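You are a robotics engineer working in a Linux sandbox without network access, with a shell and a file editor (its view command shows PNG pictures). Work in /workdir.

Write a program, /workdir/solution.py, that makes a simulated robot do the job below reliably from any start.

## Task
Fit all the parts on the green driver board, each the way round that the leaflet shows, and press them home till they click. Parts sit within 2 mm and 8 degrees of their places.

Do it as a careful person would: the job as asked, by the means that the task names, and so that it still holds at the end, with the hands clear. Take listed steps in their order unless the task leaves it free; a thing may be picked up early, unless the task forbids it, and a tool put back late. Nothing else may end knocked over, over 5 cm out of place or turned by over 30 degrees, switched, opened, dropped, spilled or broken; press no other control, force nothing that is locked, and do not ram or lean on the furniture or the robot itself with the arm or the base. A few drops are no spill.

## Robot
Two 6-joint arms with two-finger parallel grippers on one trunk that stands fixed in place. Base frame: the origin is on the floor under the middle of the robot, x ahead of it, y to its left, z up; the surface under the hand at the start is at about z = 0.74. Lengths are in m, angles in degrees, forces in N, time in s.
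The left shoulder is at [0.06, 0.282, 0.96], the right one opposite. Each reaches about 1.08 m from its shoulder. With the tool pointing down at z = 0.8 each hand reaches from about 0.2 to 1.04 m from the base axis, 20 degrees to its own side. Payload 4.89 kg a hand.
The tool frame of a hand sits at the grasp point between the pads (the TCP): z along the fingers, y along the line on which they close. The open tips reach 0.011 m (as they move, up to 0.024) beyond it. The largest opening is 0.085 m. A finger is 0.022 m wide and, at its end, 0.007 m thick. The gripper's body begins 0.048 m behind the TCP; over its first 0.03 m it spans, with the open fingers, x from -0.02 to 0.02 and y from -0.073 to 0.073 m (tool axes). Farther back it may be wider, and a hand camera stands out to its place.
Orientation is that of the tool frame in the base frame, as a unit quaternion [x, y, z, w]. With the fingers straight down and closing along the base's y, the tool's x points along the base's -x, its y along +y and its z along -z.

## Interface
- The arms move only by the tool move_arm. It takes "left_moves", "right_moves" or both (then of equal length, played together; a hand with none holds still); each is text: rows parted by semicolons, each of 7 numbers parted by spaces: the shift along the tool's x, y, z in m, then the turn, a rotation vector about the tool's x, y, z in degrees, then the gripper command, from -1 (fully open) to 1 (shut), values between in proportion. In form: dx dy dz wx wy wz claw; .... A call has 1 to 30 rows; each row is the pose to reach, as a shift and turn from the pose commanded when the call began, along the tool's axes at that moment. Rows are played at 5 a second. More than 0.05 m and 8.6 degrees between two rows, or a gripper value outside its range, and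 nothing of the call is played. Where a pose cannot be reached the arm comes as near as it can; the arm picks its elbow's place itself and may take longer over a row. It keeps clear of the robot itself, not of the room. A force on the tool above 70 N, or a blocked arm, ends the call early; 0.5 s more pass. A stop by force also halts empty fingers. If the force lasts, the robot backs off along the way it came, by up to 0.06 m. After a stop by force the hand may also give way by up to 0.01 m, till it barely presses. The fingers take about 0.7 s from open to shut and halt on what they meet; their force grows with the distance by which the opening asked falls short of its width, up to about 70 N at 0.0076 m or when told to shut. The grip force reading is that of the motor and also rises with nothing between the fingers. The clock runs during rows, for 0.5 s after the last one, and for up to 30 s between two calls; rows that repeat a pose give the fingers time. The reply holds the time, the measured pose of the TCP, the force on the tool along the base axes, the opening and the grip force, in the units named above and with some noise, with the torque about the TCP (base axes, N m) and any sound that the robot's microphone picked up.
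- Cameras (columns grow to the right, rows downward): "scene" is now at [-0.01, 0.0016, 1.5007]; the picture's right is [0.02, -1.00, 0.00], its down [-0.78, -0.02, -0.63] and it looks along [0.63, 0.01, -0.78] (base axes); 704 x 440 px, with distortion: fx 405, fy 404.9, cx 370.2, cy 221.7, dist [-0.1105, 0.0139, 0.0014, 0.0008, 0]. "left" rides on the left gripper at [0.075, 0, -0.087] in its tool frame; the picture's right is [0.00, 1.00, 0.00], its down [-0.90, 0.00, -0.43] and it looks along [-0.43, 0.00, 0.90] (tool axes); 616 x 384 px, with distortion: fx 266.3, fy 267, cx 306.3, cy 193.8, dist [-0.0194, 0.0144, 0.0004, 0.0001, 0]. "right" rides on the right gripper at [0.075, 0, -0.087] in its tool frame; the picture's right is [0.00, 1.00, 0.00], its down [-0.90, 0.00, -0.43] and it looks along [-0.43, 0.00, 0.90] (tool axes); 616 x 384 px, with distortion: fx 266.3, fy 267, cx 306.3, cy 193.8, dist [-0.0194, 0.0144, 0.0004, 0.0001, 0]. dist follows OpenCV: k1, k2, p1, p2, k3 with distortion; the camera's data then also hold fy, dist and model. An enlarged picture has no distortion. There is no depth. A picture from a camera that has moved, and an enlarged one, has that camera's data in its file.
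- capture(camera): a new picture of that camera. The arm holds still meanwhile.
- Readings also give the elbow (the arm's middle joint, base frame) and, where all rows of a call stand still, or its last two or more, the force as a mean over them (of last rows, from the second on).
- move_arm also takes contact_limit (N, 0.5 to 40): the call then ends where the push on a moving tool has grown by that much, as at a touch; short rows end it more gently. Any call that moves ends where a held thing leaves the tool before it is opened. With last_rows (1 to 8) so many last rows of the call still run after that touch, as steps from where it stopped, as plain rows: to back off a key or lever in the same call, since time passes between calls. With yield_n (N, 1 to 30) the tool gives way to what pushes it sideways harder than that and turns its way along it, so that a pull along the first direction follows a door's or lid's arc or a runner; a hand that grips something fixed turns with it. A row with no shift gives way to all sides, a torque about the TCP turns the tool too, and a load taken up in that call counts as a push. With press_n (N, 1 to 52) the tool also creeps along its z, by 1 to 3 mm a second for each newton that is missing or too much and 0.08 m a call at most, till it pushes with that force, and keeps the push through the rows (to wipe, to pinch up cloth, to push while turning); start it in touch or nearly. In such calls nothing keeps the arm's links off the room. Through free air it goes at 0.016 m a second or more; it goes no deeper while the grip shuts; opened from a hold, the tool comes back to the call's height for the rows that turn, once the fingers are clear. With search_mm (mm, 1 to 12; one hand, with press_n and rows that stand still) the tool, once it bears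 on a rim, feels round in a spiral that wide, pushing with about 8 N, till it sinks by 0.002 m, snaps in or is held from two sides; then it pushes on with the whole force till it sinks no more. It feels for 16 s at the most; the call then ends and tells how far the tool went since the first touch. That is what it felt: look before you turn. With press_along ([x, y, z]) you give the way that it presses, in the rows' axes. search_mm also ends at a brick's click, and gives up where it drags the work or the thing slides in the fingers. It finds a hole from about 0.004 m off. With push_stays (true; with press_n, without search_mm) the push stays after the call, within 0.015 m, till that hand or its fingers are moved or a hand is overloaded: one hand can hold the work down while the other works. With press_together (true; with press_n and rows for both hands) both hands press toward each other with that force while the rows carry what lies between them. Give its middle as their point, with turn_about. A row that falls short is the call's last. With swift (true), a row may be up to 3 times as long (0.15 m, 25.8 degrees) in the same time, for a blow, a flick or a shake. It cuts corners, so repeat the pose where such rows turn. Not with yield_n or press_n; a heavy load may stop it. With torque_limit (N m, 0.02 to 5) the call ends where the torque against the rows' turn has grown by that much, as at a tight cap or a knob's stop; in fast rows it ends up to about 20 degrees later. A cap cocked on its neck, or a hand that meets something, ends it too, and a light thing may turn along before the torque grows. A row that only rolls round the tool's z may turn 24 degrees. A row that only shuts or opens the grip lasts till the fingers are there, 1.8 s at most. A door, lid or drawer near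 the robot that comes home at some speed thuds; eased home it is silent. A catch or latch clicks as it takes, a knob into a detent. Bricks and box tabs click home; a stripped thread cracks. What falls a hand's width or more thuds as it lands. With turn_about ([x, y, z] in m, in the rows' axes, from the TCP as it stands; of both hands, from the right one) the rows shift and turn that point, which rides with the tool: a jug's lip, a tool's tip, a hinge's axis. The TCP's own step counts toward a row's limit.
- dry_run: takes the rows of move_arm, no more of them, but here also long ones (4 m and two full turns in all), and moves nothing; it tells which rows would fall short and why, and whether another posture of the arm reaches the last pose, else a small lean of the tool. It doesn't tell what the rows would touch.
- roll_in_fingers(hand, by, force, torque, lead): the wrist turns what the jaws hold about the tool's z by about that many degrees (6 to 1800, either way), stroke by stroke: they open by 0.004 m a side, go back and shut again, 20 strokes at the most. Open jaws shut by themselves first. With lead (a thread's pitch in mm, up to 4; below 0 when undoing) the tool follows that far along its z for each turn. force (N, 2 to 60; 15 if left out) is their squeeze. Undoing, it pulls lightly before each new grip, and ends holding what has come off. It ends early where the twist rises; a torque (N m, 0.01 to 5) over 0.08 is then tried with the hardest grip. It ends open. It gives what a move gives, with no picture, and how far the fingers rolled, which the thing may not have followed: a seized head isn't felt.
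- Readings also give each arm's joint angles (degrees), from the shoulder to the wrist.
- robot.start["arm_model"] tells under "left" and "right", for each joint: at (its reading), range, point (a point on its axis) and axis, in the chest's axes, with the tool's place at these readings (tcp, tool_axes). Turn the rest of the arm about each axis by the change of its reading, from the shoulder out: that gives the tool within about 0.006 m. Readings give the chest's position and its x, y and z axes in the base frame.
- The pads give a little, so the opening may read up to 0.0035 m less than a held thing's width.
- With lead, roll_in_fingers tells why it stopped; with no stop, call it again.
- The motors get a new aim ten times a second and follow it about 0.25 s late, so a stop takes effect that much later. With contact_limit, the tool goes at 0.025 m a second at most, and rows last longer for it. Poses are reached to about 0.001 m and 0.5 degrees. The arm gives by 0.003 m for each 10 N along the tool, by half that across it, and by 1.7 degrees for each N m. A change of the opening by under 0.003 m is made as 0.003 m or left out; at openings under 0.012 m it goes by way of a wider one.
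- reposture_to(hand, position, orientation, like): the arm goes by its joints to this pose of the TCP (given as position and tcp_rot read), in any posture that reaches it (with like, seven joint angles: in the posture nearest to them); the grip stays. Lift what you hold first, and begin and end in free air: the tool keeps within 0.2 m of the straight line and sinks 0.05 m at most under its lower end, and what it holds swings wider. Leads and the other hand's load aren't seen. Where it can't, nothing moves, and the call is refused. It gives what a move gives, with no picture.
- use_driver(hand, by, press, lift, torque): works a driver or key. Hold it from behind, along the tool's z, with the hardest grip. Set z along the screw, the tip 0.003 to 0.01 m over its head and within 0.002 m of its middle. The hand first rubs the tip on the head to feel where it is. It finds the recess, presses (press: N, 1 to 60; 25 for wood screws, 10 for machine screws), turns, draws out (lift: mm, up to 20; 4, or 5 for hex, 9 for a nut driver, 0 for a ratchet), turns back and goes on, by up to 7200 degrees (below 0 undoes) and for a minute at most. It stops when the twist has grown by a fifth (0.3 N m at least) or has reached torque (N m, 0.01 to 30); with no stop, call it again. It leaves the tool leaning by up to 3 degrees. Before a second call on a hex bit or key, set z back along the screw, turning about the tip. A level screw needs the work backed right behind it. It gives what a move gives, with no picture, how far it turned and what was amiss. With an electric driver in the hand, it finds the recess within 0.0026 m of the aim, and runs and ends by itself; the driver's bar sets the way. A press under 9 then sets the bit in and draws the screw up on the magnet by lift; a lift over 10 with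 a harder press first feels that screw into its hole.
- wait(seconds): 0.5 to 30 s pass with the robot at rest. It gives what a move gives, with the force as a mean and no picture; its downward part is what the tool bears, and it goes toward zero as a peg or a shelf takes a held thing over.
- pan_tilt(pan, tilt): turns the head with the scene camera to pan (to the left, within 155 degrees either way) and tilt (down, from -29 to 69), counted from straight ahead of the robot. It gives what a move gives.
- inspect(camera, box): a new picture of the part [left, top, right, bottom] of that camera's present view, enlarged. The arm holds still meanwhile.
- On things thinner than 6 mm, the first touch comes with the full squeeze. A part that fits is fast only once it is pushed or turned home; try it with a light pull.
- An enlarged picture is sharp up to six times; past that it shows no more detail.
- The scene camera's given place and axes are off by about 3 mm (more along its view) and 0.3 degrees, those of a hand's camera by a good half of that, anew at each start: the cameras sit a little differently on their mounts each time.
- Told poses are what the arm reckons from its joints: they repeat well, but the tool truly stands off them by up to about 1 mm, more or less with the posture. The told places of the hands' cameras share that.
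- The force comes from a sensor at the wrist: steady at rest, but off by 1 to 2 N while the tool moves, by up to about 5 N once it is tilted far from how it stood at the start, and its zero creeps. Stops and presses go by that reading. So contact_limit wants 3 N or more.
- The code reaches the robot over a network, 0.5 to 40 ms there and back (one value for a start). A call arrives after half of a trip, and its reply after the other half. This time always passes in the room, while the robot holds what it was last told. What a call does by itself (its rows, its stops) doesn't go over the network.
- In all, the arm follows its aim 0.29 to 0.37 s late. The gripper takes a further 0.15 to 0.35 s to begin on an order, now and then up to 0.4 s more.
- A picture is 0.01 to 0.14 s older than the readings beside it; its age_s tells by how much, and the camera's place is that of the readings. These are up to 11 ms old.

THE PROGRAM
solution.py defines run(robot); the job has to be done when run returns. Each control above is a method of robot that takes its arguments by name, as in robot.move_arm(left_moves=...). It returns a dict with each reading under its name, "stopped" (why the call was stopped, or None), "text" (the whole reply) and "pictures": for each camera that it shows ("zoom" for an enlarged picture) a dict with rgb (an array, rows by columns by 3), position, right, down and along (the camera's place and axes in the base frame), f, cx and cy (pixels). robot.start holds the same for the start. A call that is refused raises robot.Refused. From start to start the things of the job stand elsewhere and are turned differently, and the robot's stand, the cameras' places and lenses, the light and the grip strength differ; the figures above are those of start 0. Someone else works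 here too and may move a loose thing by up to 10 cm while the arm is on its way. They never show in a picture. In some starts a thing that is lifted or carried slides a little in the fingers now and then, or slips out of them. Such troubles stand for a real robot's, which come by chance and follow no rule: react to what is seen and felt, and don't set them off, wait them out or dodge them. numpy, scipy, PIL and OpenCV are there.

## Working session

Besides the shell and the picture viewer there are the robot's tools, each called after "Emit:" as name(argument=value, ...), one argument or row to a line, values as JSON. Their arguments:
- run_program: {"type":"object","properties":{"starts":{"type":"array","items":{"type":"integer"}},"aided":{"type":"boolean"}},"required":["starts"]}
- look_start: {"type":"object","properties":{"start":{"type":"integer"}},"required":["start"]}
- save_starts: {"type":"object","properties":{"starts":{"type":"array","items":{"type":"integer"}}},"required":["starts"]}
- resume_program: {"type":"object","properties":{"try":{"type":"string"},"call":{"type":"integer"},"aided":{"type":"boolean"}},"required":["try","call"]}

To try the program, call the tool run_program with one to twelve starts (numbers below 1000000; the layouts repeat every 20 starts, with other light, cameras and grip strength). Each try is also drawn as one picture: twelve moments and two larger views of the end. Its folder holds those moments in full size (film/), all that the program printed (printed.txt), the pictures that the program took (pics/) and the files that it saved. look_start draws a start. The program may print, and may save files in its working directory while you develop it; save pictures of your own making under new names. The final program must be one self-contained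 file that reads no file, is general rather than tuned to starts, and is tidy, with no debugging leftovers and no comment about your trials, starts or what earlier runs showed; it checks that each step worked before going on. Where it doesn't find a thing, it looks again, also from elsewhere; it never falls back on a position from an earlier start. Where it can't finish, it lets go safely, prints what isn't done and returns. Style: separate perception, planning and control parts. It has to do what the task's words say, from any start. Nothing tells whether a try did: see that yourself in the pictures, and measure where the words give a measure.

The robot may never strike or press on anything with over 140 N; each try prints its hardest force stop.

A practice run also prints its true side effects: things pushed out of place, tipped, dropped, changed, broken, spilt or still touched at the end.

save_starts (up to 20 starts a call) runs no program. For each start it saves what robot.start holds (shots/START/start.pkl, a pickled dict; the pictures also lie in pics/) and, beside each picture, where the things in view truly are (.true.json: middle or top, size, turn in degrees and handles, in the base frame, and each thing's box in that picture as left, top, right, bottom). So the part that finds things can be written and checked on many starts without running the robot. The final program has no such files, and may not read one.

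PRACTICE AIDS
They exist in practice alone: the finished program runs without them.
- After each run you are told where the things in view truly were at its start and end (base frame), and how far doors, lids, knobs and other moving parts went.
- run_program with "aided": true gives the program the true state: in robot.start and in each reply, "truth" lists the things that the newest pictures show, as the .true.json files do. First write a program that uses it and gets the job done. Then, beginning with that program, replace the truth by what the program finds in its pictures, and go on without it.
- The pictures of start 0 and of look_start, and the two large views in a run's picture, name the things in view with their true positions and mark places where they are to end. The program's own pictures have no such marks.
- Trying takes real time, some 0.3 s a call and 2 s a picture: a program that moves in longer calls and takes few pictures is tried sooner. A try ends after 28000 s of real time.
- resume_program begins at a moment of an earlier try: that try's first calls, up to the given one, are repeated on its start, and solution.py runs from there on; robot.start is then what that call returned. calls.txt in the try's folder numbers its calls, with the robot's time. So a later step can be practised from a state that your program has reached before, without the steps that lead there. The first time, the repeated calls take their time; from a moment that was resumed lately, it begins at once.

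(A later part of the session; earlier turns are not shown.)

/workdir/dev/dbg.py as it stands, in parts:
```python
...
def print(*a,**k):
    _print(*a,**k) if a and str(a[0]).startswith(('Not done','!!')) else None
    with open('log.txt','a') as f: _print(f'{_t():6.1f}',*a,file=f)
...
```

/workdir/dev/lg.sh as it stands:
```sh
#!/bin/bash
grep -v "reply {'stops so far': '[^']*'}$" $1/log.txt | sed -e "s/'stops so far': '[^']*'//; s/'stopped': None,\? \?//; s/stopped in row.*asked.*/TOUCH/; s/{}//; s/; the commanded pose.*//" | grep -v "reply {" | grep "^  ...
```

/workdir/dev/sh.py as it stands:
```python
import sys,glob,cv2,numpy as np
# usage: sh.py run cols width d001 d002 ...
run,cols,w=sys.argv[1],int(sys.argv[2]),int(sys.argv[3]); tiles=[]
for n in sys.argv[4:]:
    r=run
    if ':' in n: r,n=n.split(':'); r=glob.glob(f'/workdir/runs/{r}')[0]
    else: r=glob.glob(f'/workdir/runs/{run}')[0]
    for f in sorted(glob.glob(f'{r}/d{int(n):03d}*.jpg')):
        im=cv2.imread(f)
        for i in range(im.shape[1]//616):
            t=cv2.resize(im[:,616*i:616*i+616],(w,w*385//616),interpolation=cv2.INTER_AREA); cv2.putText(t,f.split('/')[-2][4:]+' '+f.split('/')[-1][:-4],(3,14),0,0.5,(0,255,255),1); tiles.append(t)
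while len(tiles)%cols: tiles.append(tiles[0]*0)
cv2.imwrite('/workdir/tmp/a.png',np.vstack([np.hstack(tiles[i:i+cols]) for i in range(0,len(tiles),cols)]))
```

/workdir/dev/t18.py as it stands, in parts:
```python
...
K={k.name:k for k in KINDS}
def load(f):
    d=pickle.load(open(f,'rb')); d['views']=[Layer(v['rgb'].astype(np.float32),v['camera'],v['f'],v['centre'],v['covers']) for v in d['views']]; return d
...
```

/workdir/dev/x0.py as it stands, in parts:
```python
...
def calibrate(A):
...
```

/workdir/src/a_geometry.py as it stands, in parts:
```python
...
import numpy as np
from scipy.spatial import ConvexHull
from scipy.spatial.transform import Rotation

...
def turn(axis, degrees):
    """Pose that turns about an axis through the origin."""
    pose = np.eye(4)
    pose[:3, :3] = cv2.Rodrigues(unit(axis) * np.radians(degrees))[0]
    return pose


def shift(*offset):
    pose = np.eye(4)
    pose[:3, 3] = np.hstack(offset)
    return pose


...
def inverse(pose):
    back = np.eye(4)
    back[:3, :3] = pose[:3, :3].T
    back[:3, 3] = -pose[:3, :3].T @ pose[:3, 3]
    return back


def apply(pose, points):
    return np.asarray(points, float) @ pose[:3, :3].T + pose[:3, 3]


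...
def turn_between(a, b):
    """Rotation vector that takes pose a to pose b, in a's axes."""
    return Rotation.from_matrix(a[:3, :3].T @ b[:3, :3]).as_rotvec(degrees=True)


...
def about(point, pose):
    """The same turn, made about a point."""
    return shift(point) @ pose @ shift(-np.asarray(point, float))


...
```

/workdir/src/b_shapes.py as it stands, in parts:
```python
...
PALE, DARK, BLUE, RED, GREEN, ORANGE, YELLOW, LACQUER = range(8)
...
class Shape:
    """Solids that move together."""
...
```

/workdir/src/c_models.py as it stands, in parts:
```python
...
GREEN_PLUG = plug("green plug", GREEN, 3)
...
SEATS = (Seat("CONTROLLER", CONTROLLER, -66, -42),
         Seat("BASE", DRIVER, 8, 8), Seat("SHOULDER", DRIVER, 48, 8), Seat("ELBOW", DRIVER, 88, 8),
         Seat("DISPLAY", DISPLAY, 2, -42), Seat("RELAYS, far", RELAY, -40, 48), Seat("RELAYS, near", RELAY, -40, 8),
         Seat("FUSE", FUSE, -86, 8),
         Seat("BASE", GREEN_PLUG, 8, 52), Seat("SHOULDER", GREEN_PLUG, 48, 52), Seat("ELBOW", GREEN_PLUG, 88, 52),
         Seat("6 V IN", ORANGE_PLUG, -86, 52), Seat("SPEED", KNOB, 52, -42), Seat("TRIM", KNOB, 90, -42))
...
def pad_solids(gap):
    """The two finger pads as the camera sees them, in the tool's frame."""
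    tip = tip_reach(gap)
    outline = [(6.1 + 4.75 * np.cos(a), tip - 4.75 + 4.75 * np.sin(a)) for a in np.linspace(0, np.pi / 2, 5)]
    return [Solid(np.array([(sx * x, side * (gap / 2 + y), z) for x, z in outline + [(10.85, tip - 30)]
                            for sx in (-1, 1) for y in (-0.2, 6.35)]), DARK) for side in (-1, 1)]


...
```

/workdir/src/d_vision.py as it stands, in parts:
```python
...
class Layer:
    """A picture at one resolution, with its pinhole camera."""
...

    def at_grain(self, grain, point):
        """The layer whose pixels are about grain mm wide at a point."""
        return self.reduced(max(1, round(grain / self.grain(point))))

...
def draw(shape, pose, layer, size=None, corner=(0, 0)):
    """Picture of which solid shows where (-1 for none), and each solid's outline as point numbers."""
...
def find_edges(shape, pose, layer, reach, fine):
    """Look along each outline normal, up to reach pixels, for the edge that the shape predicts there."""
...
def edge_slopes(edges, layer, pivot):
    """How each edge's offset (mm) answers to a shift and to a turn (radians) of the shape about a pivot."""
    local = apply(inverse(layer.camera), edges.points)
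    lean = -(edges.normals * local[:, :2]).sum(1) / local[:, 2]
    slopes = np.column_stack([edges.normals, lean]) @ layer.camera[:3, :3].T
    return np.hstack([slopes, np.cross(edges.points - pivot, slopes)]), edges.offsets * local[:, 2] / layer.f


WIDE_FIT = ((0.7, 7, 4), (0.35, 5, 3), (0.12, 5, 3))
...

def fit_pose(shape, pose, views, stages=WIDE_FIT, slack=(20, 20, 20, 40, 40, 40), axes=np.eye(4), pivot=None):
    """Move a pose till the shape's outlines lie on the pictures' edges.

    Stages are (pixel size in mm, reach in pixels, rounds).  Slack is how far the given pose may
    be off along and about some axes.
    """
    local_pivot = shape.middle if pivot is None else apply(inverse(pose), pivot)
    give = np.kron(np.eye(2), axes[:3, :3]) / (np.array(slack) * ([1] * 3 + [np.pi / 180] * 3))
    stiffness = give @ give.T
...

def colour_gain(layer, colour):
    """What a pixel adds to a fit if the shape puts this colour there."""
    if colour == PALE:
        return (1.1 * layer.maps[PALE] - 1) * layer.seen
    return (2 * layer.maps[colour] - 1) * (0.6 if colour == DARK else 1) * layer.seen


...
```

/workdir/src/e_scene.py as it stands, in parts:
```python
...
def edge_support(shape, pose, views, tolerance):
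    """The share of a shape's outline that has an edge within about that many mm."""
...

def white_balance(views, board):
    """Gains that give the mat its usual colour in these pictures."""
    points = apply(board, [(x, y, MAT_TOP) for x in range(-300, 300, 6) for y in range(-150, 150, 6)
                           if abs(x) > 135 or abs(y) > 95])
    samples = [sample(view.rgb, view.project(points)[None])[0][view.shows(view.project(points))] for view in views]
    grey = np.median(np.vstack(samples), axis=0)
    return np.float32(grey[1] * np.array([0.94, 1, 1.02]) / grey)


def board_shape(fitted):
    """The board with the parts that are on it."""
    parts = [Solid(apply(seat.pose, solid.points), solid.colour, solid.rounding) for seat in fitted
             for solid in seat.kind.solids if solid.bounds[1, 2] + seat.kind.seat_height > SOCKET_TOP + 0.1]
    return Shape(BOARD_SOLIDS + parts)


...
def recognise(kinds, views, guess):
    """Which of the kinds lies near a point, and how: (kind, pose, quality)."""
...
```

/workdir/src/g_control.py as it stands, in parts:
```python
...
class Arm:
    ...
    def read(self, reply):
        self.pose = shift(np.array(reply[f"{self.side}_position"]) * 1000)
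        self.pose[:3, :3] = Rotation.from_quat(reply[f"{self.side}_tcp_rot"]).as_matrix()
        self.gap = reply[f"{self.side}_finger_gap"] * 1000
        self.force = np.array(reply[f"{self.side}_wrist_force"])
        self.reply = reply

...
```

Emit:
run_program(
  starts=[8,2,3],
)

```text
start 8: the program ran to its end; ended at 232 s after 182 calls; force stops 0; side effects: none; picture: runs/012_start8/film.png
truly, at the start (base frame, m): controller module middle [0.564, 0.233, 0.755], turned -115.0 degrees; red driver module middle [0.695, -0.055, 0.759], turned -90.0 degrees; red driver module middle [0.857, -0.161, 0.755], turned 118.0 degrees; display module middle [0.595, 0.397, 0.754], turned -15.0 degrees; blue relay middle [0.801, 0.278, 0.756], turned 59.0 degrees; blue relay middle [0.801, 0.391, 0.756], turned 172.0 degrees; yellow blade fuse middle [0.786, 0.334, 0.75], turned -48.0 degrees; green terminal plug middle [0.812, -0.106, 0.754], turned 96.0 degrees; green terminal plug middle [0.82, 0.084, 0.754], turned 79.0 degrees; green terminal plug middle [0.726, -0.137, 0.754], turned 161.0 degrees; orange terminal plug middle [0.834, 0.288, 0.753], turned -16.0 degrees; black knob middle [0.602, 0.032, 0.755], turned 42.0 degrees; black knob middle [0.609, -0.111, 0.755], turned -166.0 degrees; folded teal t-shirt middle [0.715, -0.337, 0.771], turned -89.0 degrees; folded teal t-shirt middle [0.718, -0.333, 0.75], turned -91.0 degrees; green driver board middle [0.71, 0.105, 0.767], turned -90.0 degrees
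truly, at the end (base frame, m): controller module middle [0.564, 0.233, 0.755], turned -115.0 degrees; red driver module middle [0.695, -0.055, 0.759], turned -90.0 degrees; red driver module middle [0.837, 0.163, 0.755], turned 161.0 degrees; red driver module middle [0.857, -0.161, 0.755], turned 118.0 degrees; display module middle [0.598, 0.396, 0.754], turned -15.0 degrees; blue relay middle [0.801, 0.278, 0.756], turned 59.0 degrees; blue relay middle [0.801, 0.391, 0.756], turned 172.0 degrees; yellow blade fuse middle [0.786, 0.334, 0.75], turned -49.0 degrees; green terminal plug middle [0.812, -0.106, 0.754], turned 96.0 degrees; green terminal plug middle [0.82, 0.084, 0.754], turned 79.0 degrees; green terminal plug middle [0.726, -0.137, 0.754], turned 161.0 degrees; orange terminal plug middle [0.834, 0.288, 0.753], turned -16.0 degrees; black knob middle [0.602, 0.032, 0.755], turned 42.0 degrees; black knob middle [0.609, -0.111, 0.755], turned -166.0 degrees; white basket middle [0.715, 0.57, 0.78], turned 0.0 degrees; teal t-shirt middle [0.705, 0.579, 0.779], its own corners (two of the hem, then the upper outer ends) [[0.7, 0.498, 0.746], [0.682, 0.574, 0.745], [0.803, 0.595, 0.745], [0.632, 0.518, 0.747]], the middle of its top edge [0.758, 0.671, 0.746], 17% lying open

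start 2: the program ran to its end; ended at 350 s after 271 calls; force stops 0; side effects: none; picture: runs/012_start2/film.png
truly, at the start (base frame, m): controller module middle [0.593, 0.151, 0.755], turned -85.0 degrees; red driver module middle [0.653, -0.154, 0.755], turned -21.0 degrees; red driver module middle [0.845, -0.089, 0.755], turned 6.0 degrees; red driver module middle [0.742, -0.2, 0.755], turned 47.0 degrees; display module middle [0.578, 0.343, 0.754], turned -109.0 degrees; blue relay middle [0.729, 0.231, 0.756], turned 24.0 degrees; blue relay middle [0.829, 0.324, 0.756], turned -147.0 degrees; yellow blade fuse middle [0.846, 0.278, 0.75], turned -12.0 degrees; green terminal plug middle [0.727, -0.146, 0.754], turned 66.0 degrees; green terminal plug middle [0.825, -0.034, 0.754], turned -149.0 degrees; green terminal plug middle [0.839, -0.221, 0.754], turned -124.0 degrees; orange terminal plug middle [0.828, 0.048, 0.753], turned -68.0 degrees; black knob middle [0.59, -0.022, 0.755], turned -115.0 degrees; black knob middle [0.507, 0.016, 0.747], turned -164.0 degrees; green driver board middle [0.71, 0.055, 0.767], turned -90.0 degrees; teal t-shirt middle [0.705, 0.529, 0.779], its own corners (two of the hem, then the upper outer ends) [[0.7, 0.448, 0.746], [0.682, 0.524, 0.745], [0.803, 0.545, 0.745], [0.632, 0.468, 0.747]], the middle of its top edge [0.758, 0.621, 0.746], 17% lying open
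truly, at the end (base frame, m): controller module middle [0.6, 0.151, 0.755], turned -82.0 degrees; red driver module middle [0.653, -0.154, 0.755], turned -21.0 degrees; red driver module middle [0.845, -0.089, 0.755], turned 6.0 degrees; red driver module middle [0.742, -0.2, 0.755], turned 47.0 degrees; display module middle [0.588, 0.34, 0.754], turned -108.0 degrees; blue relay middle [0.729, 0.231, 0.756], turned 24.0 degrees; blue relay middle [0.829, 0.324, 0.756], turned -147.0 degrees; yellow blade fuse middle [0.846, 0.278, 0.75], turned -12.0 degrees; green terminal plug middle [0.727, -0.146, 0.754], turned 66.0 degrees; green terminal plug middle [0.825, -0.034, 0.754], turned -149.0 degrees; green terminal plug middle [0.839, -0.221, 0.754], turned -124.0 degrees; orange terminal plug middle [0.828, 0.048, 0.753], turned -68.0 degrees; black knob middle [0.59, -0.022, 0.755], turned -115.0 degrees; black knob middle [0.507, 0.016, 0.747], turned -164.0 degrees; teal t-shirt middle [0.705, 0.529, 0.779], its own corners (two of the hem, then the upper outer ends) [[0.7, 0.448, 0.746], [0.682, 0.524, 0.745], [0.803, 0.545, 0.745], [0.632, 0.468, 0.747]], the middle of its top edge [0.758, 0.621, 0.746], 17% lying open; white basket middle [0.715, 0.52, 0.78], turned 0.0 degrees

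start 3: the program ran to its end; ended at 349 s after 271 calls; force stops 0; side effects: none; picture: runs/012_start3/film.png
truly, at the start (base frame, m): controller module middle [0.521, 0.087, 0.755], turned 15.0 degrees; red driver module middle [0.79, 0.05, 0.755], turned -166.0 degrees; red driver module middle [0.776, 0.111, 0.755], turned 60.0 degrees; red driver module middle [0.769, -0.171, 0.755], turned 121.0 degrees; display module middle [0.45, 0.213, 0.746], turned 169.0 degrees; blue relay middle [0.744, 0.263, 0.756], turned 97.0 degrees; blue relay middle [0.791, 0.326, 0.756], turned 53.0 degrees; yellow blade fuse middle [0.718, 0.338, 0.75], turned 76.0 degrees; green terminal plug middle [0.697, 0.271, 0.754], turned 45.0 degrees; green terminal plug middle [0.689, -0.063, 0.754], turned -18.0 degrees; green terminal plug middle [0.604, -0.16, 0.754], turned -122.0 degrees; orange terminal plug middle [0.777, 0.145, 0.753], turned -145.0 degrees; black knob middle [0.522, -0.063, 0.755], turned -172.0 degrees; black knob middle [0.393, 0.023, 0.747], turned -2.0 degrees; folded teal t-shirt middle [0.665, -0.337, 0.771], turned -89.0 degrees; folded teal t-shirt middle [0.668, -0.333, 0.75], turned -91.0 degrees
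truly, at the end (base frame, m): controller module middle [0.52, 0.088, 0.755], turned 16.0 degrees; red driver module middle [0.79, 0.05, 0.755], turned -166.0 degrees; red driver module middle [0.776, 0.111, 0.755], turned 60.0 degrees; red driver module middle [0.769, -0.171, 0.755], turned 121.0 degrees; display module middle [0.438, 0.215, 0.746], turned 169.0 degrees; blue relay middle [0.744, 0.263, 0.756], turned 97.0 degrees; blue relay middle [0.791, 0.326, 0.756], turned 53.0 degrees; yellow blade fuse middle [0.717, 0.338, 0.75], turned 76.0 degrees; green terminal plug middle [0.697, 0.271, 0.754], turned 45.0 degrees; green terminal plug middle [0.689, -0.063, 0.754], turned -18.0 degrees; green terminal plug middle [0.604, -0.16, 0.754], turned -122.0 degrees; orange terminal plug middle [0.777, 0.145, 0.753], turned -145.0 degrees; black knob middle [0.522, -0.063, 0.755], turned -172.0 degrees; black knob middle [0.393, 0.023, 0.747], turned -2.0 degrees; green driver board middle [0.66, 0.105, 0.767], turned -90.0 degrees; grey work board middle [0.66, 0.105, 0.747], turned -90.0 degrees
```

```bash
cd /workdir; for s in 8 2 3; do echo == $s; dev/lg.sh runs/012_start$s 250 | grep "fix\|table \|recog\|TRY\|tip z\|STOP\|fail\|CRASH"; done; grep " move" runs/012_start2/log.txt; dev/lg.sh runs/012_start2 | grep "in hand" | head -20
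```

```text
== 8
  17.6 fix 0.84 [-1.47, 1.99, -5.94] d003
  22.8 table left 739.9
  29.9 fix 0.84 [-1.19, -0.48, 2.24] d004
  35.0 table right 739.6
  56.9   travel failed right ([-51.5, -2.33, 16.92], [48.5, -16.5, 89.5]) [26.7, 77.7, 0.0, 3.0, 65.3, 82.5, -75.6] ch, approached as far as the arm can: row 1 (row 1: joint 3 at its end (1 is at the shoulder); short by 0.004 m and 6.0 degrees)
  88.0   travel failed left ([-14.7, 2.27, 3.92], [11.5, -6.0, 15.1]) [11.8, 79.3, 0.0, 1.9, 47.8, 83.6, 28.7] 
 117.1 recognise controller q 0.32 at [561.9, 233.2, 758.0] off [-1.0, -0.5, 1.0] up [-0.0, -0.2, 0.98] d007 2.9
 117.1 tip z in part [0.   0.   6.55]
 125.3 recognise display q 0.45 at [593.6, 396.8, 755.3] off [-0.8, 3.8, -1.7] up [-0.02, 0.04, 1.0] d008 2.5
 125.3 tip z in part [0.  0.  6.8]
 136.9 TRY display 2 3 gap 28.0 28.0 F [-1.1, 0.0, -0.1] 20.3 None
 148.0 TRY display 2 99 gap 28.0 28.0 F [-1.0, -0.1, 0.7] 72.7 None
 159.7 TRY display 4.5 3 gap 28.0 28.0 F [-0.8, -0.9, 0.6] 24.6 None
 171.0 TRY display 4.5 99 gap 28.0 28.0 F [-1.0, -1.0, 0.8] 72.7 None
 182.7 TRY display 6.5 1.5 gap 28.0 28.0 F [-1.0, -1.3, -0.2] 19.1 None
 193.7 TRY display 6.5 3 gap 28.0 28.0 F [-0.5, -1.0, 0.9] 25.9 None
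 205.0 TRY display 6.5 99 gap 28.0 28.0 F [-0.8, -1.5, 0.9] 72.9 None
 216.1 TRY display 8 3 gap 26.9 26.9 F [-0.5, -0.7, 0.4] 12.4 None
 227.4 TRY display 8 99 gap 26.9 26.9 F [-0.9, -1.3, 0.9] 72.6 None
== 2
  16.3 fix 0.86 [-0.21, 1.24, -1.23] d003
  21.9 table left 739.9
  28.1 fix 0.85 [0.6, -0.01, 0.45] d004
  33.5 table right 739.7
  56.9   travel failed right ([-40.44, -1.93, 12.67], [39.5, -14.9, 65.4]) [22.9, 78.0, 0.0, 2.9, 60.2, 81.6, -54.8] e arm can: row 1 (row 1: joint 3 at its end (1 is at the shoulder); short by 0.004 m and 6.0 degrees)
  88.3   travel failed left ([-21.04, 3.67, 6.37], [17.0, -8.6, 24.6]) [15.0, 79.3, 0.0, 1.3, 50.5, 81.9, 42.8] ight_joint angles: [-15.9, -29.2, 0.0, 117.4, 88.2, 90.3, -16.0]
 119.3 recognise controller q 0.56 at [594.3, 151.0, 753.4] off [3.6, -1.2, -3.6] up [-0.0, 0.02, 1.0] d007 2.9
 119.3 tip z in part [0.   0.   6.55]
 134.0 TRY controller 2 3 gap 18.1 18.1 F [-0.8, -0.1, 1.0] 21.8 None
 145.9 TRY controller 2 99 gap 18.1 18.1 F [0.0, -0.2, 0.8] 60.0 None
 157.7 TRY controller 4.5 3 gap 18.1 18.1 F [-0.5, -0.3, 0.7] 22.2 None
 169.6 TRY controller 4.5 99 gap 18.1 18.1 F [-0.6, 0.2, 1.1] 59.4 None
 181.6 TRY controller 6.5 1.5 gap 18.1 18.1 F [-0.4, -0.7, 1.0] 16.0 None
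 193.4 TRY controller 6.5 3 gap 18.1 18.1 F [-0.5, -0.2, 0.4] 21.2 None
 205.4 TRY controller 6.5 99 gap 18.1 18.1 F [-0.4, -0.1, 0.6] 59.7 None
 217.4 TRY controller 8 3 gap 14.9 14.9 F [-1.7, -0.8, 3.5] 0.1 None
 229.4   STOP left stopped in row 2 (left hand): the held thing left the tool
 229.4 TRY controller 8 99 gap 0.0 0.0 F [-1.7, -2.1, 7.9] 48.0 None
 240.5 recognise display q 0.65 at [579.1, 343.1, 752.7] off [2.6, 2.4, -4.3] up [-0.0, -0.04, 1.0] d026 2.6
 240.5 tip z in part [0.  0.  6.8]
 251.1 TRY display 2 3 gap 28.1 28.1 F [-0.5, 0.0, 0.6] 16.5 None
 262.8 TRY display 2 99 gap 27.5 27.5 F [-0.4, -0.7, 0.5] 59.6 None
 274.6 TRY display 4.5 3 gap 28.1 28.1 F [-0.3, -0.3, 0.3] 21.3 None
 286.5 TRY display 4.5 99 gap 28.1 28.1 F [0.0, -0.3, 0.9] 59.7 None
 298.5 TRY display 6.5 1.5 gap 28.1 28.1 F [-0.8, -0.3, -0.2] 16.2 None
 310.5 TRY display 6.5 3 gap 28.1 28.1 F [-1.1, -0.3, 0.5] 21.5 None
 322.9 TRY display 6.5 99 gap 28.1 28.1 F [-0.6, -0.4, 0.7] 60.0 None
 334.7 TRY display 8 3 gap 24.8 24.8 F [-1.8, -0.9, 4.4] 0.1 None
 346.5   STOP left stopped in row 2 (left hand): the held thing left the tool
 346.5 TRY display 8 99 gap 0.0 0.0 F [-3.8, -0.5, 11.8] 48.2 None
== 3
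  16.7 fix 0.9 [-0.07, 0.38, 0.84] d003
  22.0 table left 739.7
  28.2 fix 0.86 [0.38, 1.0, -0.59] d004
  33.2 table right 739.7
  56.3   travel failed right ([-34.72, -2.09, 12.07], [37.0, -13.7, 58.0]) [26.6, 76.0, 0.0, 7.3, 61.2, 79.0, -44.1] reach, approached as far as the arm can: row 1 (row 1: joint 3 at its end (1 is at the shoulder); short by 0.004 m and 7.0 degrees)
 117.3 recognise controller q 0.53 at [520.6, 87.2, 757.2] off [-0.1, 3.0, 0.2] up [0.0, -0.04, 1.0] d007 2.9
 117.3 tip z in part [0.   0.   6.55]
 128.9 TRY controller 2 3 gap 18.1 18.1 F [0.0, 0.1, -0.4] 15.7 None
 140.4 TRY controller 2 99 gap 18.1 18.1 F [0.4, 0.4, 0.2] 53.9 None
 152.3 TRY controller 4.5 3 gap 18.1 18.1 F [0.0, -0.4, 0.1] 15.8 None
 164.4 TRY controller 4.5 99 gap 18.1 18.1 F [0.5, -1.0, 0.2] 54.0 None
 176.1 TRY controller 6.5 1.5 gap 18.1 18.1 F [0.4, 0.3, 0.0] 16.3 None
 187.7 TRY controller 6.5 3 gap 18.1 18.1 F [0.6, 0.0, -0.5] 16.2 None
 200.0 TRY controller 6.5 99 gap 18.1 18.1 F [-0.4, -0.2, 0.0] 54.0 None
 211.3 TRY controller 8 3 gap 14.8 14.8 F [-0.5, 0.8, 3.6] 0.1 None
 223.3 TRY controller 8 99 gap 18.1 18.1 F [0.3, -0.4, 0.9] 54.1 None
 232.8 recognise display q 0.46 at [448.9, 213.9, 748.2] off [-1.7, -0.9, -0.8] up [0.04, -0.02, 1.0] d026 2.7
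 232.8 tip z in part [0.  0.  6.8]
 249.7 TRY display 2 3 gap 28.1 28.1 F [-0.3, 0.3, -0.3] 15.8 None
 261.4 TRY display 2 99 gap 27.8 27.8 F [0.3, -1.0, 0.3] 54.5 None
 273.3 TRY display 4.5 3 gap 28.1 28.1 F [-0.3, -0.2, 0.3] 15.7 None
 284.9 TRY display 4.5 99 gap 28.1 28.1 F [0.7, 0.4, 0.1] 53.9 None
 296.7 TRY display 6.5 1.5 gap 28.1 28.1 F [0.6, -0.2, -0.2] 16.2 None
 308.2 TRY display 6.5 3 gap 28.1 28.1 F [0.0, 0.1, 0.5] 15.8 None
 320.2 TRY display 6.5 99 gap 28.1 28.1 F [0.5, 0.0, -0.3] 53.9 None
 332.3 TRY display 8 3 gap 26.6 26.6 F [0.1, 0.2, 2.8] 16.0 None
 344.3 TRY display 8 99 gap 26.6 26.6 F [-0.6, -0.4, 1.3] 53.3 None
  97.5 move [([0.07, 0.43, -0.1], [0.1, -0.3, 0.2]), ([0.27, 0.33, -0.0], [0.1, 0.1, -0.3]), ([0.37, -0.37, -0.0], [-0.3, 0.1, 0.2]), ([0.37, -0.47, -0.0], [-0.3, 0.1, 0.2])]
 101.7 move [([-0.79, 0.14, 0.29], [0.1, -0.3, -0.2]), ([0.31, 0.14, 0.19], [0.1, 0.2, 0.2]), ([0.31, 0.24, 0.09], [0.1, 0.2, -0.3]), ([0.31, 0.24, 0.09], [0.1, 0.2, -0.3])]
 105.8 move [([-0.39, -0.23, -0.28], [-0.5, -0.3, 0.2]), ([-0.29, -0.23, -0.18], [0.1, 0.2, 0.2]), ([0.11, 0.27, 0.42], [0.1, -0.3, -0.3]), ([0.01, 0.17, 0.52], [0.1, -0.3, -0.3])]
 110.0 move [([0.05, 0.01, -0.21], [0.1, 0.2, 0.2]), ([0.05, 0.21, -0.41], [0.1, 0.2, -0.3]), ([0.15, -0.19, 0.69], [-0.3, -0.3, 0.2]), ([0.15, -0.19, 0.69], [-0.3, -0.3, 0.2])]
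 114.1 move [([-0.13, -0.1, -0.37], [0.1, -0.3, 0.2]), ([0.07, -0.1, -0.37], [0.1, 0.2, -0.3]), ([0.27, 0.2, 0.83], [0.1, 0.2, 0.2]), ([0.27, 0.2, 0.83], [0.1, 0.2, 0.2])]
 134.0   in hand ([-0.19, 0.53, -0.06], [0.0, 1.1, 0.0]) 0.66 d009
 145.9   in hand ([0.3, 0.51, -0.07], [0.1, 1.0, 0.0]) 0.6 d011
 157.7   in hand ([-1.09, 0.42, -0.17], [0.0, 0.8, -0.2]) 0.66 d013
 169.6   in hand ([0.15, 0.52, -0.09], [0.0, 0.8, -0.0]) 0.57 d015
 181.6   in hand ([0.44, 0.76, 0.0], [0.1, 1.1, 0.0]) 0.65 d017
 193.4   in hand ([-0.9, 0.55, -0.06], [0.1, 1.1, -0.1]) 0.64 d019
 205.4   in hand ([0.04, 0.62, -0.08], [0.1, 1.3, 0.0]) 0.59 d021
 217.4   in hand ([3.39, 0.26, 0.64], [0.0, 4.1, -0.0]) 0.48 d023
 229.4   in hand ([1.63, 0.25, 0.33], [0.1, -2.7, 0.2]) 0.16 d025
 251.1   in hand ([-0.58, -0.91, 0.1], [-0.1, -0.3, -0.1]) 0.74 d028
 262.8   in hand ([0.09, -0.2, -0.06], [-0.0, 0.7, 0.0]) 0.44 d030
 274.6   in hand ([-0.14, -0.17, -0.09], [0.0, 0.3, -0.0]) 0.4 d032
 286.5   in hand ([-0.13, -0.81, 0.18], [-0.1, 0.5, -0.0]) 0.71 d034
 298.5   in hand ([0.23, 0.02, 0.02], [0.0, 0.1, -0.0]) 0.4 d036
 310.5   in hand ([-0.42, -0.94, 0.14], [-0.1, -0.1, -0.0]) 0.76 d038
 322.9   in hand ([-0.29, -0.87, 0.16], [-0.1, 0.4, -0.1]) 0.66 d040
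 334.7   in hand ([3.14, 0.08, 0.33], [0.0, -2.5, -0.1]) 0.36 d042
 346.5   in hand ([2.8, -0.36, 0.17], [-0.0, -1.6, -0.1]) 0.32 d044
```

```bash
cd /workdir/dev; cat > t20.py <<'E'
from t18 import *
for run in sys.argv[1:]:
  for side in ('right','left'):
    d=load(glob.glob(f'../runs/{run}/d*cal_{side}.pkl')[0]); sh=board_shape([]); print(run,side,d['fix'][:3,3].round(2),d['board'][2,3].round(2))
    P=[]
    for v,tool in zip(d['views'],d['tools']):
        p=fit_pose(sh,d['board'],[v],((0.7,7,4),(0.35,5,4)),(10,10,10,.1,.1,2)); P.append(p)
        p2=fit_pose(sh,p,[v],((0.35,5,4),),(10,10,10,3,3,3))
        print('  ',p[:3,3].round(2),round(np.degrees(np.arctan2(p[1,0],p[0,0])),2),round(edge_support(sh,p,[v],0.3),2),'tilt',np.degrees(p2[:2,2]).round(2),(p2[:3,3]-p[:3,3]).round(1))
    A=np.vstack([np.hstack([np.eye(3),t[:3,:3]]) for t in d['tools']]); b=np.hstack([p[:3,3] for p in P])
    x=np.linalg.lstsq(A,b,rcond=None)[0]; print('  board',x[:3].round(2),'offset',x[3:].round(2),'res',(b-A@x).reshape(-1,3).round(1).tolist())
E
python t20.py 012_start8 012_start2 012_start3
```

```text
012_start8 right [-1.19 -0.48  2.24] 739.75
   [710.25 104.81 739.13] -90.29 0.65 tilt [-0.05  0.27] [-0.  -0.1 -0.2]
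   [710.68 104.62 739.35] -90.22 0.67 tilt [ 0.08 -0.15] [-0.1  0.1  0.1]
   [710.78 104.58 738.91] -90.16 0.59 tilt [ 0.03 -0.09] [-0.  0.  0.]
   [710.93 105.07 738.72] -90.25 0.5 tilt [0.22 0.11] [-0.1 -0.1  0.1]
   [710.9  105.29 739.09] -90.19 0.47 tilt [-0.04  0.26] [ 0.1 -0.1  0.2]
   [710.62 105.2  739.  ] -90.28 0.54 tilt [0.09 0.27] [-0.1 -0.1 -0.2]
   [710.72 105.1  738.83] -90.31 0.46 tilt [0.18 0.23] [-0.1 -0.1  0.1]
   [711.57 104.59 739.34] -90.06 0.72 tilt [ 0.17 -0.06] [-0.2  0.   0.1]
  board [710.72 104.91 740.13] offset [-0.19 -0.29  1.12] res [[-0.1, -0.1, 0.1], [0.1, 0.0, 0.3], [-0.1, -0.0, -0.1], [-0.1, 0.1, -0.3], [0.0, 0.1, 0.1], [0.1, -0.0, -0.0], [0.1, -0.1, -0.2], [0.1, -0.0, 0.0]]
012_start8 left [-1.47  1.99 -5.94] 739.75
   [707.85 106.   739.8 ] -90.29 0.54 tilt [0.49 0.34] [-0.3 -0.2 -0.4]
   [708.09 104.2  739.65] -90.27 0.65 tilt [0.21 0.16] [-0.1 -0.1 -0.1]
   [709.57 103.41 740.13] -90.15 0.6 tilt [-0.04  0.1 ] [ 0.  -0.  -0.1]
   [711.34 104.49 739.58] -90.21 0.56 tilt [-0.04  0.02] [ 0. -0. -0.]
   [711.   106.44 739.43] -90.21 0.44 tilt [-0.19  0.16] [ 0.  -0.1  0. ]
   [709.21 107.21 739.54] -90.13 0.51 tilt [-0.01  0.21] [ 0.  -0.1  0.1]
   [711.68 104.96 738.14] -90.24 0.42 tilt [0.94 0.23] [-0.4 -0.1 -0.2]
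   [710.24 104.45 740.25] -90.14 0.71 tilt [-0.08  0.04] [ 0.1 -0.  -0. ]
  board [709.53 105.36 738.5 ] offset [-1.52 -1.12 -1.13] res [[0.1, -0.0, 0.2], [0.0, 0.0, 0.0], [-0.3, -0.1, 0.5], [0.1, -0.2, -0.1], [-0.0, -0.1, -0.2], [-0.0, -0.0, -0.1], [0.0, 0.2, -0.3], [0.1, 0.2, -0.1]]
012_start2 right [ 0.6  -0.01  0.45] 739.8
   [709.65  53.64 739.02] -89.9 0.65 tilt [0.3 0.1] [-0.1 -0.1 -0. ]
   [710.22  53.86 739.34] -89.83 0.69 tilt [0.26 0.  ] [-0.1  0.   0. ]
   [710.8   54.29 739.08] -89.83 0.65 tilt [-0.08 -0.03] [ 0. -0. -0.]
   [710.34  55.27 739.27] -89.89 0.53 tilt [-0.1  -0.06] [ 0.1  0.  -0.1]
   [709.29  55.01 739.2 ] -89.82 0.55 tilt [-0.08 -0.07] [ 0.   0.  -0.1]
   [708.99  54.07 739.04] -89.85 0.61 tilt [ 0.19 -0.13] [-0.1  0.  -0. ]
   [709.47  55.42 739.2 ] -89.86 0.55 tilt [-0.06 -0.15] [ 0.   0.1 -0. ]
   [711.54  54.44 739.76] -89.88 0.77 tilt [0.04 0.11] [-0. -0.  0.]
  board [709.91  54.37 740.6 ] offset [-0.86  0.15  1.47] res [[0.1, 0.1, -0.1], [-0.2, 0.2, 0.2], [0.0, -0.2, -0.1], [0.1, 0.1, 0.1], [-0.1, -0.1, 0.1], [-0.1, -0.2, -0.1], [0.1, 0.2, -0.0], [0.1, -0.1, -0.1]]
012_start2 left [-0.21  1.24 -1.23] 739.8
   [711.8   55.91 739.52] -89.91 0.6 tilt [0.22 0.11] [-0.1 -0.1 -0.2]
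   [711.22  56.14 739.5 ] -89.94 0.67 tilt [ 0.17 -0.1 ] [-0.   0.1  0.1]
   [710.28  55.42 739.55] -89.91 0.69 tilt [ 0.22 -0.16] [-0.1  0.1  0.1]
   [710.74  54.76 739.41] -89.94 0.59 tilt [ 0.16 -0.06] [-0.1  0.   0.1]
   [711.35  54.64 739.78] -89.94 0.5 tilt [-0.12  0.09] [ 0. -0. -0.]
   [712.2   55.11 739.78] -89.84 0.57 tilt [-0.18  0.08] [ 0.1 -0.   0. ]
   [711.04  54.49 739.13] -89.8 0.5 tilt [ 0.46 -0.07] [-0.2  0.  -0.1]
   [710.26  54.75 738.99] -89.87 0.76 tilt [0.16 0.01] [-0.2  0.   0.1]
  board [711.22  55.31 738.9 ] offset [ 0.69 -0.49 -0.6 ] res [[-0.0, -0.0, 0.0], [0.2, 0.0, -0.0], [-0.1, -0.1, 0.0], [0.1, 0.1, -0.1], [-0.1, 0.1, 0.3], [0.2, -0.0, 0.3], [-0.2, -0.1, -0.5], [-0.1, -0.1, -0.0]]
012_start3 right [ 0.38  1.   -0.59] 739.7
   [660.04 105.43 739.34] -90.15 0.56 tilt [0.16 0.34] [-0.1 -0.1 -0.2]
   [660.33 104.86 739.55] -90.06 0.59 tilt [-0.   -0.06] [-0.  0.  0.]
   [661.02 105.18 739.5 ] -90.09 0.49 tilt [-0.6  -0.22] [ 0.2 -0.1 -0.3]
   [661.35 105.76 739.28] -90.22 0.42 tilt [-0.28 -0.12] [ 0.1  0.1 -0.2]
   [660.79 106.41 739.67] -90.05 0.46 tilt [ 0.05 -0.22] [-0.   0.1 -0.1]
   [660.16 106.16 739.09] -90.15 0.5 tilt [ 0.19 -0.04] [-0.1  0.  -0.1]
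   [661.16 105.82 738.91] -90.12 0.43 tilt [-0.13 -0.15] [ 0.1  0.1 -0. ]
   [661.69 104.96 739.92] -90.06 0.64 tilt [-0.19 -0.03] [ 0.2 -0.  -0. ]
  board [660.67 105.61 740.21] offset [-0.51 -0.59  0.83] res [[0.1, -0.0, -0.0], [-0.1, -0.0, 0.2], [-0.2, 0.1, 0.1], [-0.1, -0.0, -0.1], [-0.1, 0.1, 0.3], [0.0, -0.0, -0.3], [0.2, -0.1, -0.2], [0.1, -0.1, 0.1]]
012_start3 left [-0.07  0.38  0.84] 739.7
   [658.3  106.52 739.59] -89.92 0.57 tilt [0.26 0.12] [-0.1 -0.1 -0.2]
   [658.18 104.94 738.91] -90.05 0.63 tilt [0.23 0.06] [-0.1 -0.  -0. ]
   [659.83 104.28 739.36] -90.0 0.61 tilt [-0.   -0.07] [-0.  0.  0.]
   [661.11 105.53 739.22] -90.05 0.54 tilt [-0.09 -0.07] [ 0.  -0.  -0.1]
   [660.57 107.26 739.32] -90.09 0.46 tilt [-0.19  0.07] [ 0.1 -0.  -0.1]
   [659.32 107.64 739.29] -89.93 0.5 tilt [-0.02  0.05] [ 0. -0.  0.]
   [660.79 104.7  738.45] -89.94 0.42 tilt [-0.09  0.04] [0. 0. 0.]
   [660.44 104.93 739.92] -89.97 0.69 tilt [-0.07 -0.03] [ 0.1  0.  -0. ]
  board [659.55 105.96 738.97] offset [-1.34 -0.94 -0.31] res [[0.3, -0.0, 0.3], [-0.1, 0.0, -0.4], [0.0, -0.1, 0.1], [0.0, 0.2, -0.1], [-0.3, 0.3, 0.0], [0.0, 0.1, 0.0], [0.0, -0.3, 0.1], [-0.0, -0.1, -0.1]]
```

```bash
cd /workdir; python - <<'E'
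p='src/d_vision.py'; s=open(p).read()
old=s[s.index("def fit_pose("):s.index("def colour_gain(")]
new='''def stiffness_of(slack, axes=np.eye(4)):
    """How a pose resists a step, given how far it may be off along and about some axes."""
    give = np.kron(np.eye(2), axes[:3, :3]) / (np.array(slack) * ([1] * 3 + [np.pi / 180] * 3))
    return give @ give.T


def robust_step(rows, stiffness, moved, grain, reach):
    """The step that takes up the edges' offsets, with little heed to those that disagree."""
    slopes, offsets, weights = (np.concatenate(column) for column in zip(*rows))
    step = np.zeros(len(moved))
    for spread in grain * np.array([reach, reach / 2, 2, 1.5]):
        trust = weights / (1 + ((offsets - slopes @ step) / spread) ** 2) / (6 * grain) ** 2
        step = np.linalg.solve(slopes.T @ (slopes * trust[:, None]) + stiffness,
                               slopes.T @ (offsets * trust) - stiffness @ moved)
    return step


def motion(step, pivot=(0, 0, 0)):
    return shift(step[:3]) @ about(pivot, turn(step[3:], np.degrees(np.linalg.norm(step[3:]))))


def fit_pose(shape, pose, views, stages=WIDE_FIT, slack=(20, 20, 20, 40, 40, 40), axes=np.eye(4), pivot=None):
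    """Move a pose till the shape's outlines lie on the pictures' edges.

    Stages are (pixel size in mm, reach in pixels, rounds).
    """
    local_pivot = shape.middle if pivot is None else apply(inverse(pose), pivot)
    stiffness, moved = stiffness_of(slack, axes), np.zeros(6)
    for grain, reach, rounds in stages:
        for _ in range(rounds):
            centre, rows = apply(pose, local_pivot), []
            for view in views:
                layer = view.at_grain(grain, apply(pose, shape.middle))
                edges = find_edges(shape, pose, layer, reach, fine=grain < 0.3)
                if edges is not None:
                    rows.append((*edge_slopes(edges, layer, centre), edges.strengths))
            if not rows:
                return pose
            step = robust_step(rows, stiffness, moved, grain, reach)
            moved += step
            pose = motion(step, centre) @ pose
    return pose


def fit_camera(bodies, fix, stages):
    """Fit bodies, each (shape, pose, views, slack), along with the camera's true pose in its told one."""
    poses = [pose for _, pose, _, _ in bodies]
    stiffness = block_diag(*[stiffness_of(slack) for *_, slack in bodies], stiffness_of((3, 3, 4, 0.25, 0.25, 0.25)))
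    moved = np.zeros(len(stiffness))
    for grain, reach, rounds in stages:
        for _ in range(rounds):
            rows = []
            for index, (shape, _, views, _) in enumerate(bodies):
                centre = apply(poses[index], shape.middle)
                for view in views:
                    layer = view.at_grain(grain, centre).corrected(fix)
                    edges = find_edges(shape, poses[index], layer, reach, fine=False)
                    if edges is not None:
                        slopes = np.zeros((len(edges.points), len(bodies) + 1, 6))
                        slopes[:, index], offsets = edge_slopes(edges, layer, centre)
                        slopes[:, -1] = -edge_slopes(edges, layer, layer.camera[:3, 3])[0] @ np.kron(
                            np.eye(2), layer.camera[:3, :3])
                        rows.append((slopes.reshape(len(slopes), -1), offsets, edges.strengths))
            step = robust_step(rows, stiffness, moved, grain, reach)
            moved += step
            *steps, camera_step = step.reshape(-1, 6)
            poses = [motion(part, apply(pose, body[0].middle)) @ pose for part, pose, body in zip(steps, poses, bodies)]
            fix = fix @ motion(camera_step)
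    return fix, poses


'''
s=s.replace(old,new)
s=s.replace('''    def at_grain(self, grain, point):''','''    def corrected(self, fix):
        """The same picture, with its camera moved in its own axes."""
        layer = Layer(self.rgb, self.camera @ fix, self.f, self.centre, self.covers)
        layer.maps, layer.seen = self.maps, self.seen
        return layer

    def at_grain(self, grain, point):''')
open(p,'w').write(s)
p='src/a_geometry.py'; s=open(p).read()
s=s.replace("from scipy.spatial import ConvexHull\n","from scipy.linalg import block_diag\n")
open(p,'w').write(s)
p='src/e_scene.py'; s=open(p).read()
s=s.replace('''def white_balance(''','''def calibrate(fix, tool, finger_views, board, board_views):
    """From a first fix and pictures of the board from all round: (camera's fix, fingers' offset, board's pose)."""
    bodies = [(Shape(pad_solids(85.1)), tool, finger_views, (1.5, 1.5, 0.4, 0.02, 0.02, 0.02)),
              (board_shape([]), board, board_views, (10, 10, 0.03, 0.02, 0.02, 3))]
    fix, (fingers, board) = fit_camera(bodies, fix, ((0.8, 7, 4), (0.4, 5, 3), (0.25, 4, 4)))
    return fix, shift((inverse(tool) @ fingers)[:2, 3], 0), board


def white_balance(''')
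open(p,'w').write(s)
E
cd dev; cat > t21.py <<'E'
from t18 import *
import time
for run in sys.argv[1:]:
  for side,n in (('left',3),('right',4)):
    d=load(glob.glob(f'../runs/{run}/d*cal_{side}.pkl')[0]); sh=board_shape([]); f=load(glob.glob(f'../runs/{run}/d00{n}_fix.pkl')[0])
    raw=[Layer(v.rgb,v.camera@inverse(d['fix']),v.f,v.centre,v.covers) for v in d['views']]
    for sel in ((0,2,4),(1,3,5)):
        t=time.process_time(); fix,off,b=calibrate(d['fix'],f['tool'],f['views'],d['board'],[raw[i] for i in sel])
        P=np.array([fit_pose(sh,b,[Layer(v.rgb,v.camera@fix,v.f,v.centre,v.covers)],((0.7,5,2),(0.35,5,4)),(10,10,10,.1,.1,2))[:3,3] for v in raw[:6]])
        print(run,side,fix[:3,3].round(2),turn_between(np.eye(4),fix).round(2),'off',off[:2,3].round(2),b[:3,3].round(2),'res',(P-b[:3,3]).mean(0).round(2),P.std(0).round(2),round(time.process_time()-t,1))
    if side=='left':
      for g in sorted(glob.glob(f'../runs/{run}/d*rec_*.pkl')):
        r=load(g); vs=[Layer(v.rgb,v.camera@inverse(d['fix'])@fix,v.f,v.centre,v.covers) for v in r['views']]
        k,p,q=recognise([K[r['kind']]],vs,r['guess']); print('   ',k.name,p[:3,3].round(1),p[2,:3].round(2),round(q,2))
E
python t21.py 012_start8 012_start2 012_start3
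```

```text
012_start8 left [-0.35  1.34 -6.42] [ 0.18  0.01 -0.03] off [1.03 1.15] [709.47 105.22 739.75] res [ 0.04  0.06 -0.2 ] [0.1  0.07 0.2 ] 1.1
012_start8 left [-0.35  0.93 -6.71] [ 0.07 -0.   -0.03] off [1.3  1.14] [709.52 105.29 739.75] res [-0.01 -0.    0.06] [0.1  0.05 0.21] 1.1
    controller [562.5 231.7 747.7] [-0.01  0.    1.  ] 0.72
    display [594.6 397.4 747.2] [0.   0.01 1.  ] 0.77
012_start8 right [-0.39 -0.33  1.6 ] [ 0.02 -0.14 -0.12] off [0.1 0.6] [710.64 104.9  739.75] res [ 0.05  0.02 -0.1 ] [0.12 0.08 0.2 ] 1.0
012_start8 right [-0.77 -0.21  1.55] [ 0.04 -0.07 -0.1 ] off [0.04 0.35] [710.77 104.91 739.75] res [-0.08  0.01 -0.04] [0.11 0.09 0.19] 1.0
012_start2 left [ 0.31  1.91 -1.1 ] [-0.01  0.01  0.06] off [-0.66  0.48] [711.17  55.29 739.8 ] res [ 0.09  0.03 -0.01] [0.13 0.08 0.14] 1.0
012_start2 left [ 0.15  1.73 -1.09] [-0.07  0.02  0.07] off [-0.6   0.35] [711.34  55.36 739.8 ] res [-0.08 -0.03 -0.01] [0.13 0.11 0.13] 1.0
    controller [594.1 149.2 748. ] [ 0.   -0.02  1.  ] 0.76
    display [578.9 343.4 748. ] [-0.   -0.01  1.  ] 0.8
012_start2 right [ 0.15 -0.17 -0.48] [0.09 0.09 0.07] off [ 0.55 -0.28] [709.89  54.33 739.8 ] res [-0.01  0.03  0.01] [0.12 0.13 0.1 ] 1.0
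012_start2 right [ 0.13 -0.42 -0.33] [0.03 0.09 0.1 ] off [ 0.65 -0.34] [709.86  54.37 739.8 ] res [ 0.03 -0.   -0.15] [0.13 0.13 0.11] 1.0
012_start3 left [ 0.82 -0.19  0.14] [ 0.11 -0.02  0.02] off [0.89 0.84] [659.57 105.92 739.7 ] res [-0.02  0.11 -0.21] [0.15 0.21 0.2 ] 1.0
012_start3 left [ 0.86 -0.3  -0.17] [0.09 0.   0.02] off [1.05 0.92] [659.51 106.07 739.7 ] res [ 0.04 -0.04  0.06] [0.17 0.11 0.2 ] 1.0
    controller [522.3  88.5 747.9] [-0.01 -0.    1.  ] 0.77
    display [449.4 214.5 739.4] [0.   0.01 1.  ] 0.83
012_start3 right [ 0.87  1.26 -0.87] [ 0.17 -0.01 -0.02] off [0.1 0.5] [660.61 105.71 739.7 ] res [ 0.01 -0.08 -0.19] [0.07 0.09 0.19] 1.1
012_start3 right [ 0.73  1.04 -1.13] [ 0.09  0.06 -0.  ] off [0.26 0.5 ] [660.67 105.57 739.7 ] res [-0.04  0.07  0.08] [0.09 0.07 0.17] 1.0
```

```bash
cd /workdir/dev; cat > t22.py <<'E'
from t18 import *
def stats(v,m):
    m=cv2.erode(np.uint8(m&v.seen),np.ones((5,5)))>0
    if m.sum()<200: return ''
    h,s,val=cv2.split(cv2.cvtColor(v.rgb,cv2.COLOR_RGB2HSV))
    return ' '.join(str(np.percentile(a[m],(3,50,97)).round(k).tolist()) for a,k in ((h.astype(float),0),(s.astype(float),2),(val.astype(float),0)))
for f in sorted(glob.glob('../runs/010*/d*reg.pkl'))[1::3]+sorted(glob.glob('../runs/012*/d*cal*.pkl')):
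    d=load(f); sh=board_shape([SEATS[i] for i in d.get('fitted',[])]); v=d['views'][0]
    c,_=draw(sh,d['pose'] if d['pose'] is not None else d['board'],v); col=np.where(c<0,-1,sh.colours[c])
    print(f[8:26],'L',stats(v,col==LACQUER),' G',stats(v,col==GREEN))
for f in sorted(glob.glob('../runs/010*/d*conf_green*.pkl'))[::2]:
    d=load(f); sh=GREEN_PLUG.shape; v=d['views'][0]
    c,_=draw(sh,d['pose'],v); col=np.where(c<0,-1,sh.colours[c]); print(f[8:26],stats(v,col==GREEN))
E
python t22.py; python sh.py 010_start8 2 750 2 70
```

```text
010_start0/d026_re L [142.0, 152.0, 157.0] [0.21, 0.52, 0.85] [41.0, 69.0, 111.0]  G [131.0, 135.0, 138.0] [0.48, 0.67, 0.83] [28.0, 51.0, 110.0]
010_start0/d042_re L [146.0, 153.0, 160.0] [0.21, 0.5, 0.9] [34.0, 70.0, 93.0]  G 
010_start0/d066_re L [143.0, 153.0, 163.0] [0.25, 0.55, 0.89] [30.0, 56.0, 98.0]  G [132.0, 136.0, 144.0] [0.55, 0.69, 0.95] [18.0, 56.0, 106.0]
010_start0/d086_re L [135.0, 150.0, 157.0] [0.09, 0.45, 1.0] [15.0, 37.0, 98.0]  G 
010_start8/d033_re L [146.0, 153.0, 158.0] [0.24, 0.51, 0.89] [41.0, 68.0, 101.0]  G [133.0, 138.0, 141.0] [0.51, 0.73, 0.87] [23.0, 43.0, 109.0]
010_start8/d049_re L [94.0, 144.0, 158.0] [0.11, 0.29, 0.94] [30.0, 60.0, 103.0]  G [134.0, 136.0, 138.0] [0.53, 0.58, 0.62] [66.0, 70.0, 135.0]
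010_start8/d076_re L [18.0, 154.0, 159.0] [0.08, 0.67, 0.92] [25.0, 54.0, 124.0]  G [130.0, 137.0, 142.0] [0.25, 0.61, 0.95] [19.0, 62.0, 139.0]
010_start8/d093_re L [100.0, 150.0, 158.0] [0.1, 0.41, 0.97] [23.0, 57.0, 122.0]  G 
012_start2/d005_ca L [142.0, 151.0, 159.0] [0.03, 0.49, 0.92] [35.0, 57.0, 191.0]  G [129.0, 135.0, 148.0] [0.48, 0.64, 0.94] [15.0, 53.0, 101.0]
012_start2/d006_ca L [137.0, 150.0, 158.0] [0.04, 0.42, 0.91] [22.0, 58.0, 147.0]  G [130.0, 136.0, 150.0] [0.15, 0.51, 0.86] [17.0, 44.0, 98.0]
012_start3/d005_ca L [139.0, 151.0, 158.0] [0.03, 0.48, 0.91] [37.0, 61.0, 213.0]  G [131.0, 135.0, 146.0] [0.51, 0.62, 0.92] [18.0, 57.0, 105.0]
012_start3/d006_ca L [108.0, 150.0, 158.0] [0.03, 0.38, 0.91] [32.0, 72.0, 183.0]  G [134.0, 139.0, 151.0] [0.14, 0.49, 0.82] [27.0, 51.0, 118.0]
012_start8/d005_ca L [132.0, 153.0, 159.0] [0.04, 0.51, 0.93] [35.0, 57.0, 170.0]  G [134.0, 138.0, 152.0] [0.52, 0.67, 1.0] [15.0, 53.0, 99.0]
012_start8/d006_ca L [90.0, 151.0, 159.0] [0.03, 0.42, 0.9] [39.0, 68.0, 186.0]  G [134.0, 139.0, 153.0] [0.18, 0.54, 0.88] [22.0, 45.0, 112.0]
010_start0/d062_co [131.0, 135.0, 140.0] [0.51, 0.64, 0.71] [21.0, 32.0, 113.0]
010_start0/d068_co [132.0, 134.0, 136.0] [0.44, 0.54, 0.58] [58.0, 86.0, 95.0]
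010_start0/d074_co [132.0, 135.0, 138.0] [0.51, 0.64, 0.69] [39.0, 46.0, 120.0]
010_start8/d053_co [128.0, 135.0, 137.0] [0.51, 0.59, 0.62] [58.0, 74.0, 90.0]
010_start8/d057_co [109.0, 134.0, 136.0] [0.31, 0.48, 0.58] [51.0, 103.0, 118.0]
010_start8/d063_co [135.0, 136.0, 141.0] [0.51, 0.6, 0.72] [50.0, 83.0, 95.0]
010_start8/d067_co [127.0, 135.0, 138.0] [0.47, 0.57, 0.61] [53.0, 66.0, 81.0]
010_start8/d074_co [128.0, 135.0, 137.0] [0.49, 0.58, 0.61] [68.0, 82.0, 97.0]
```

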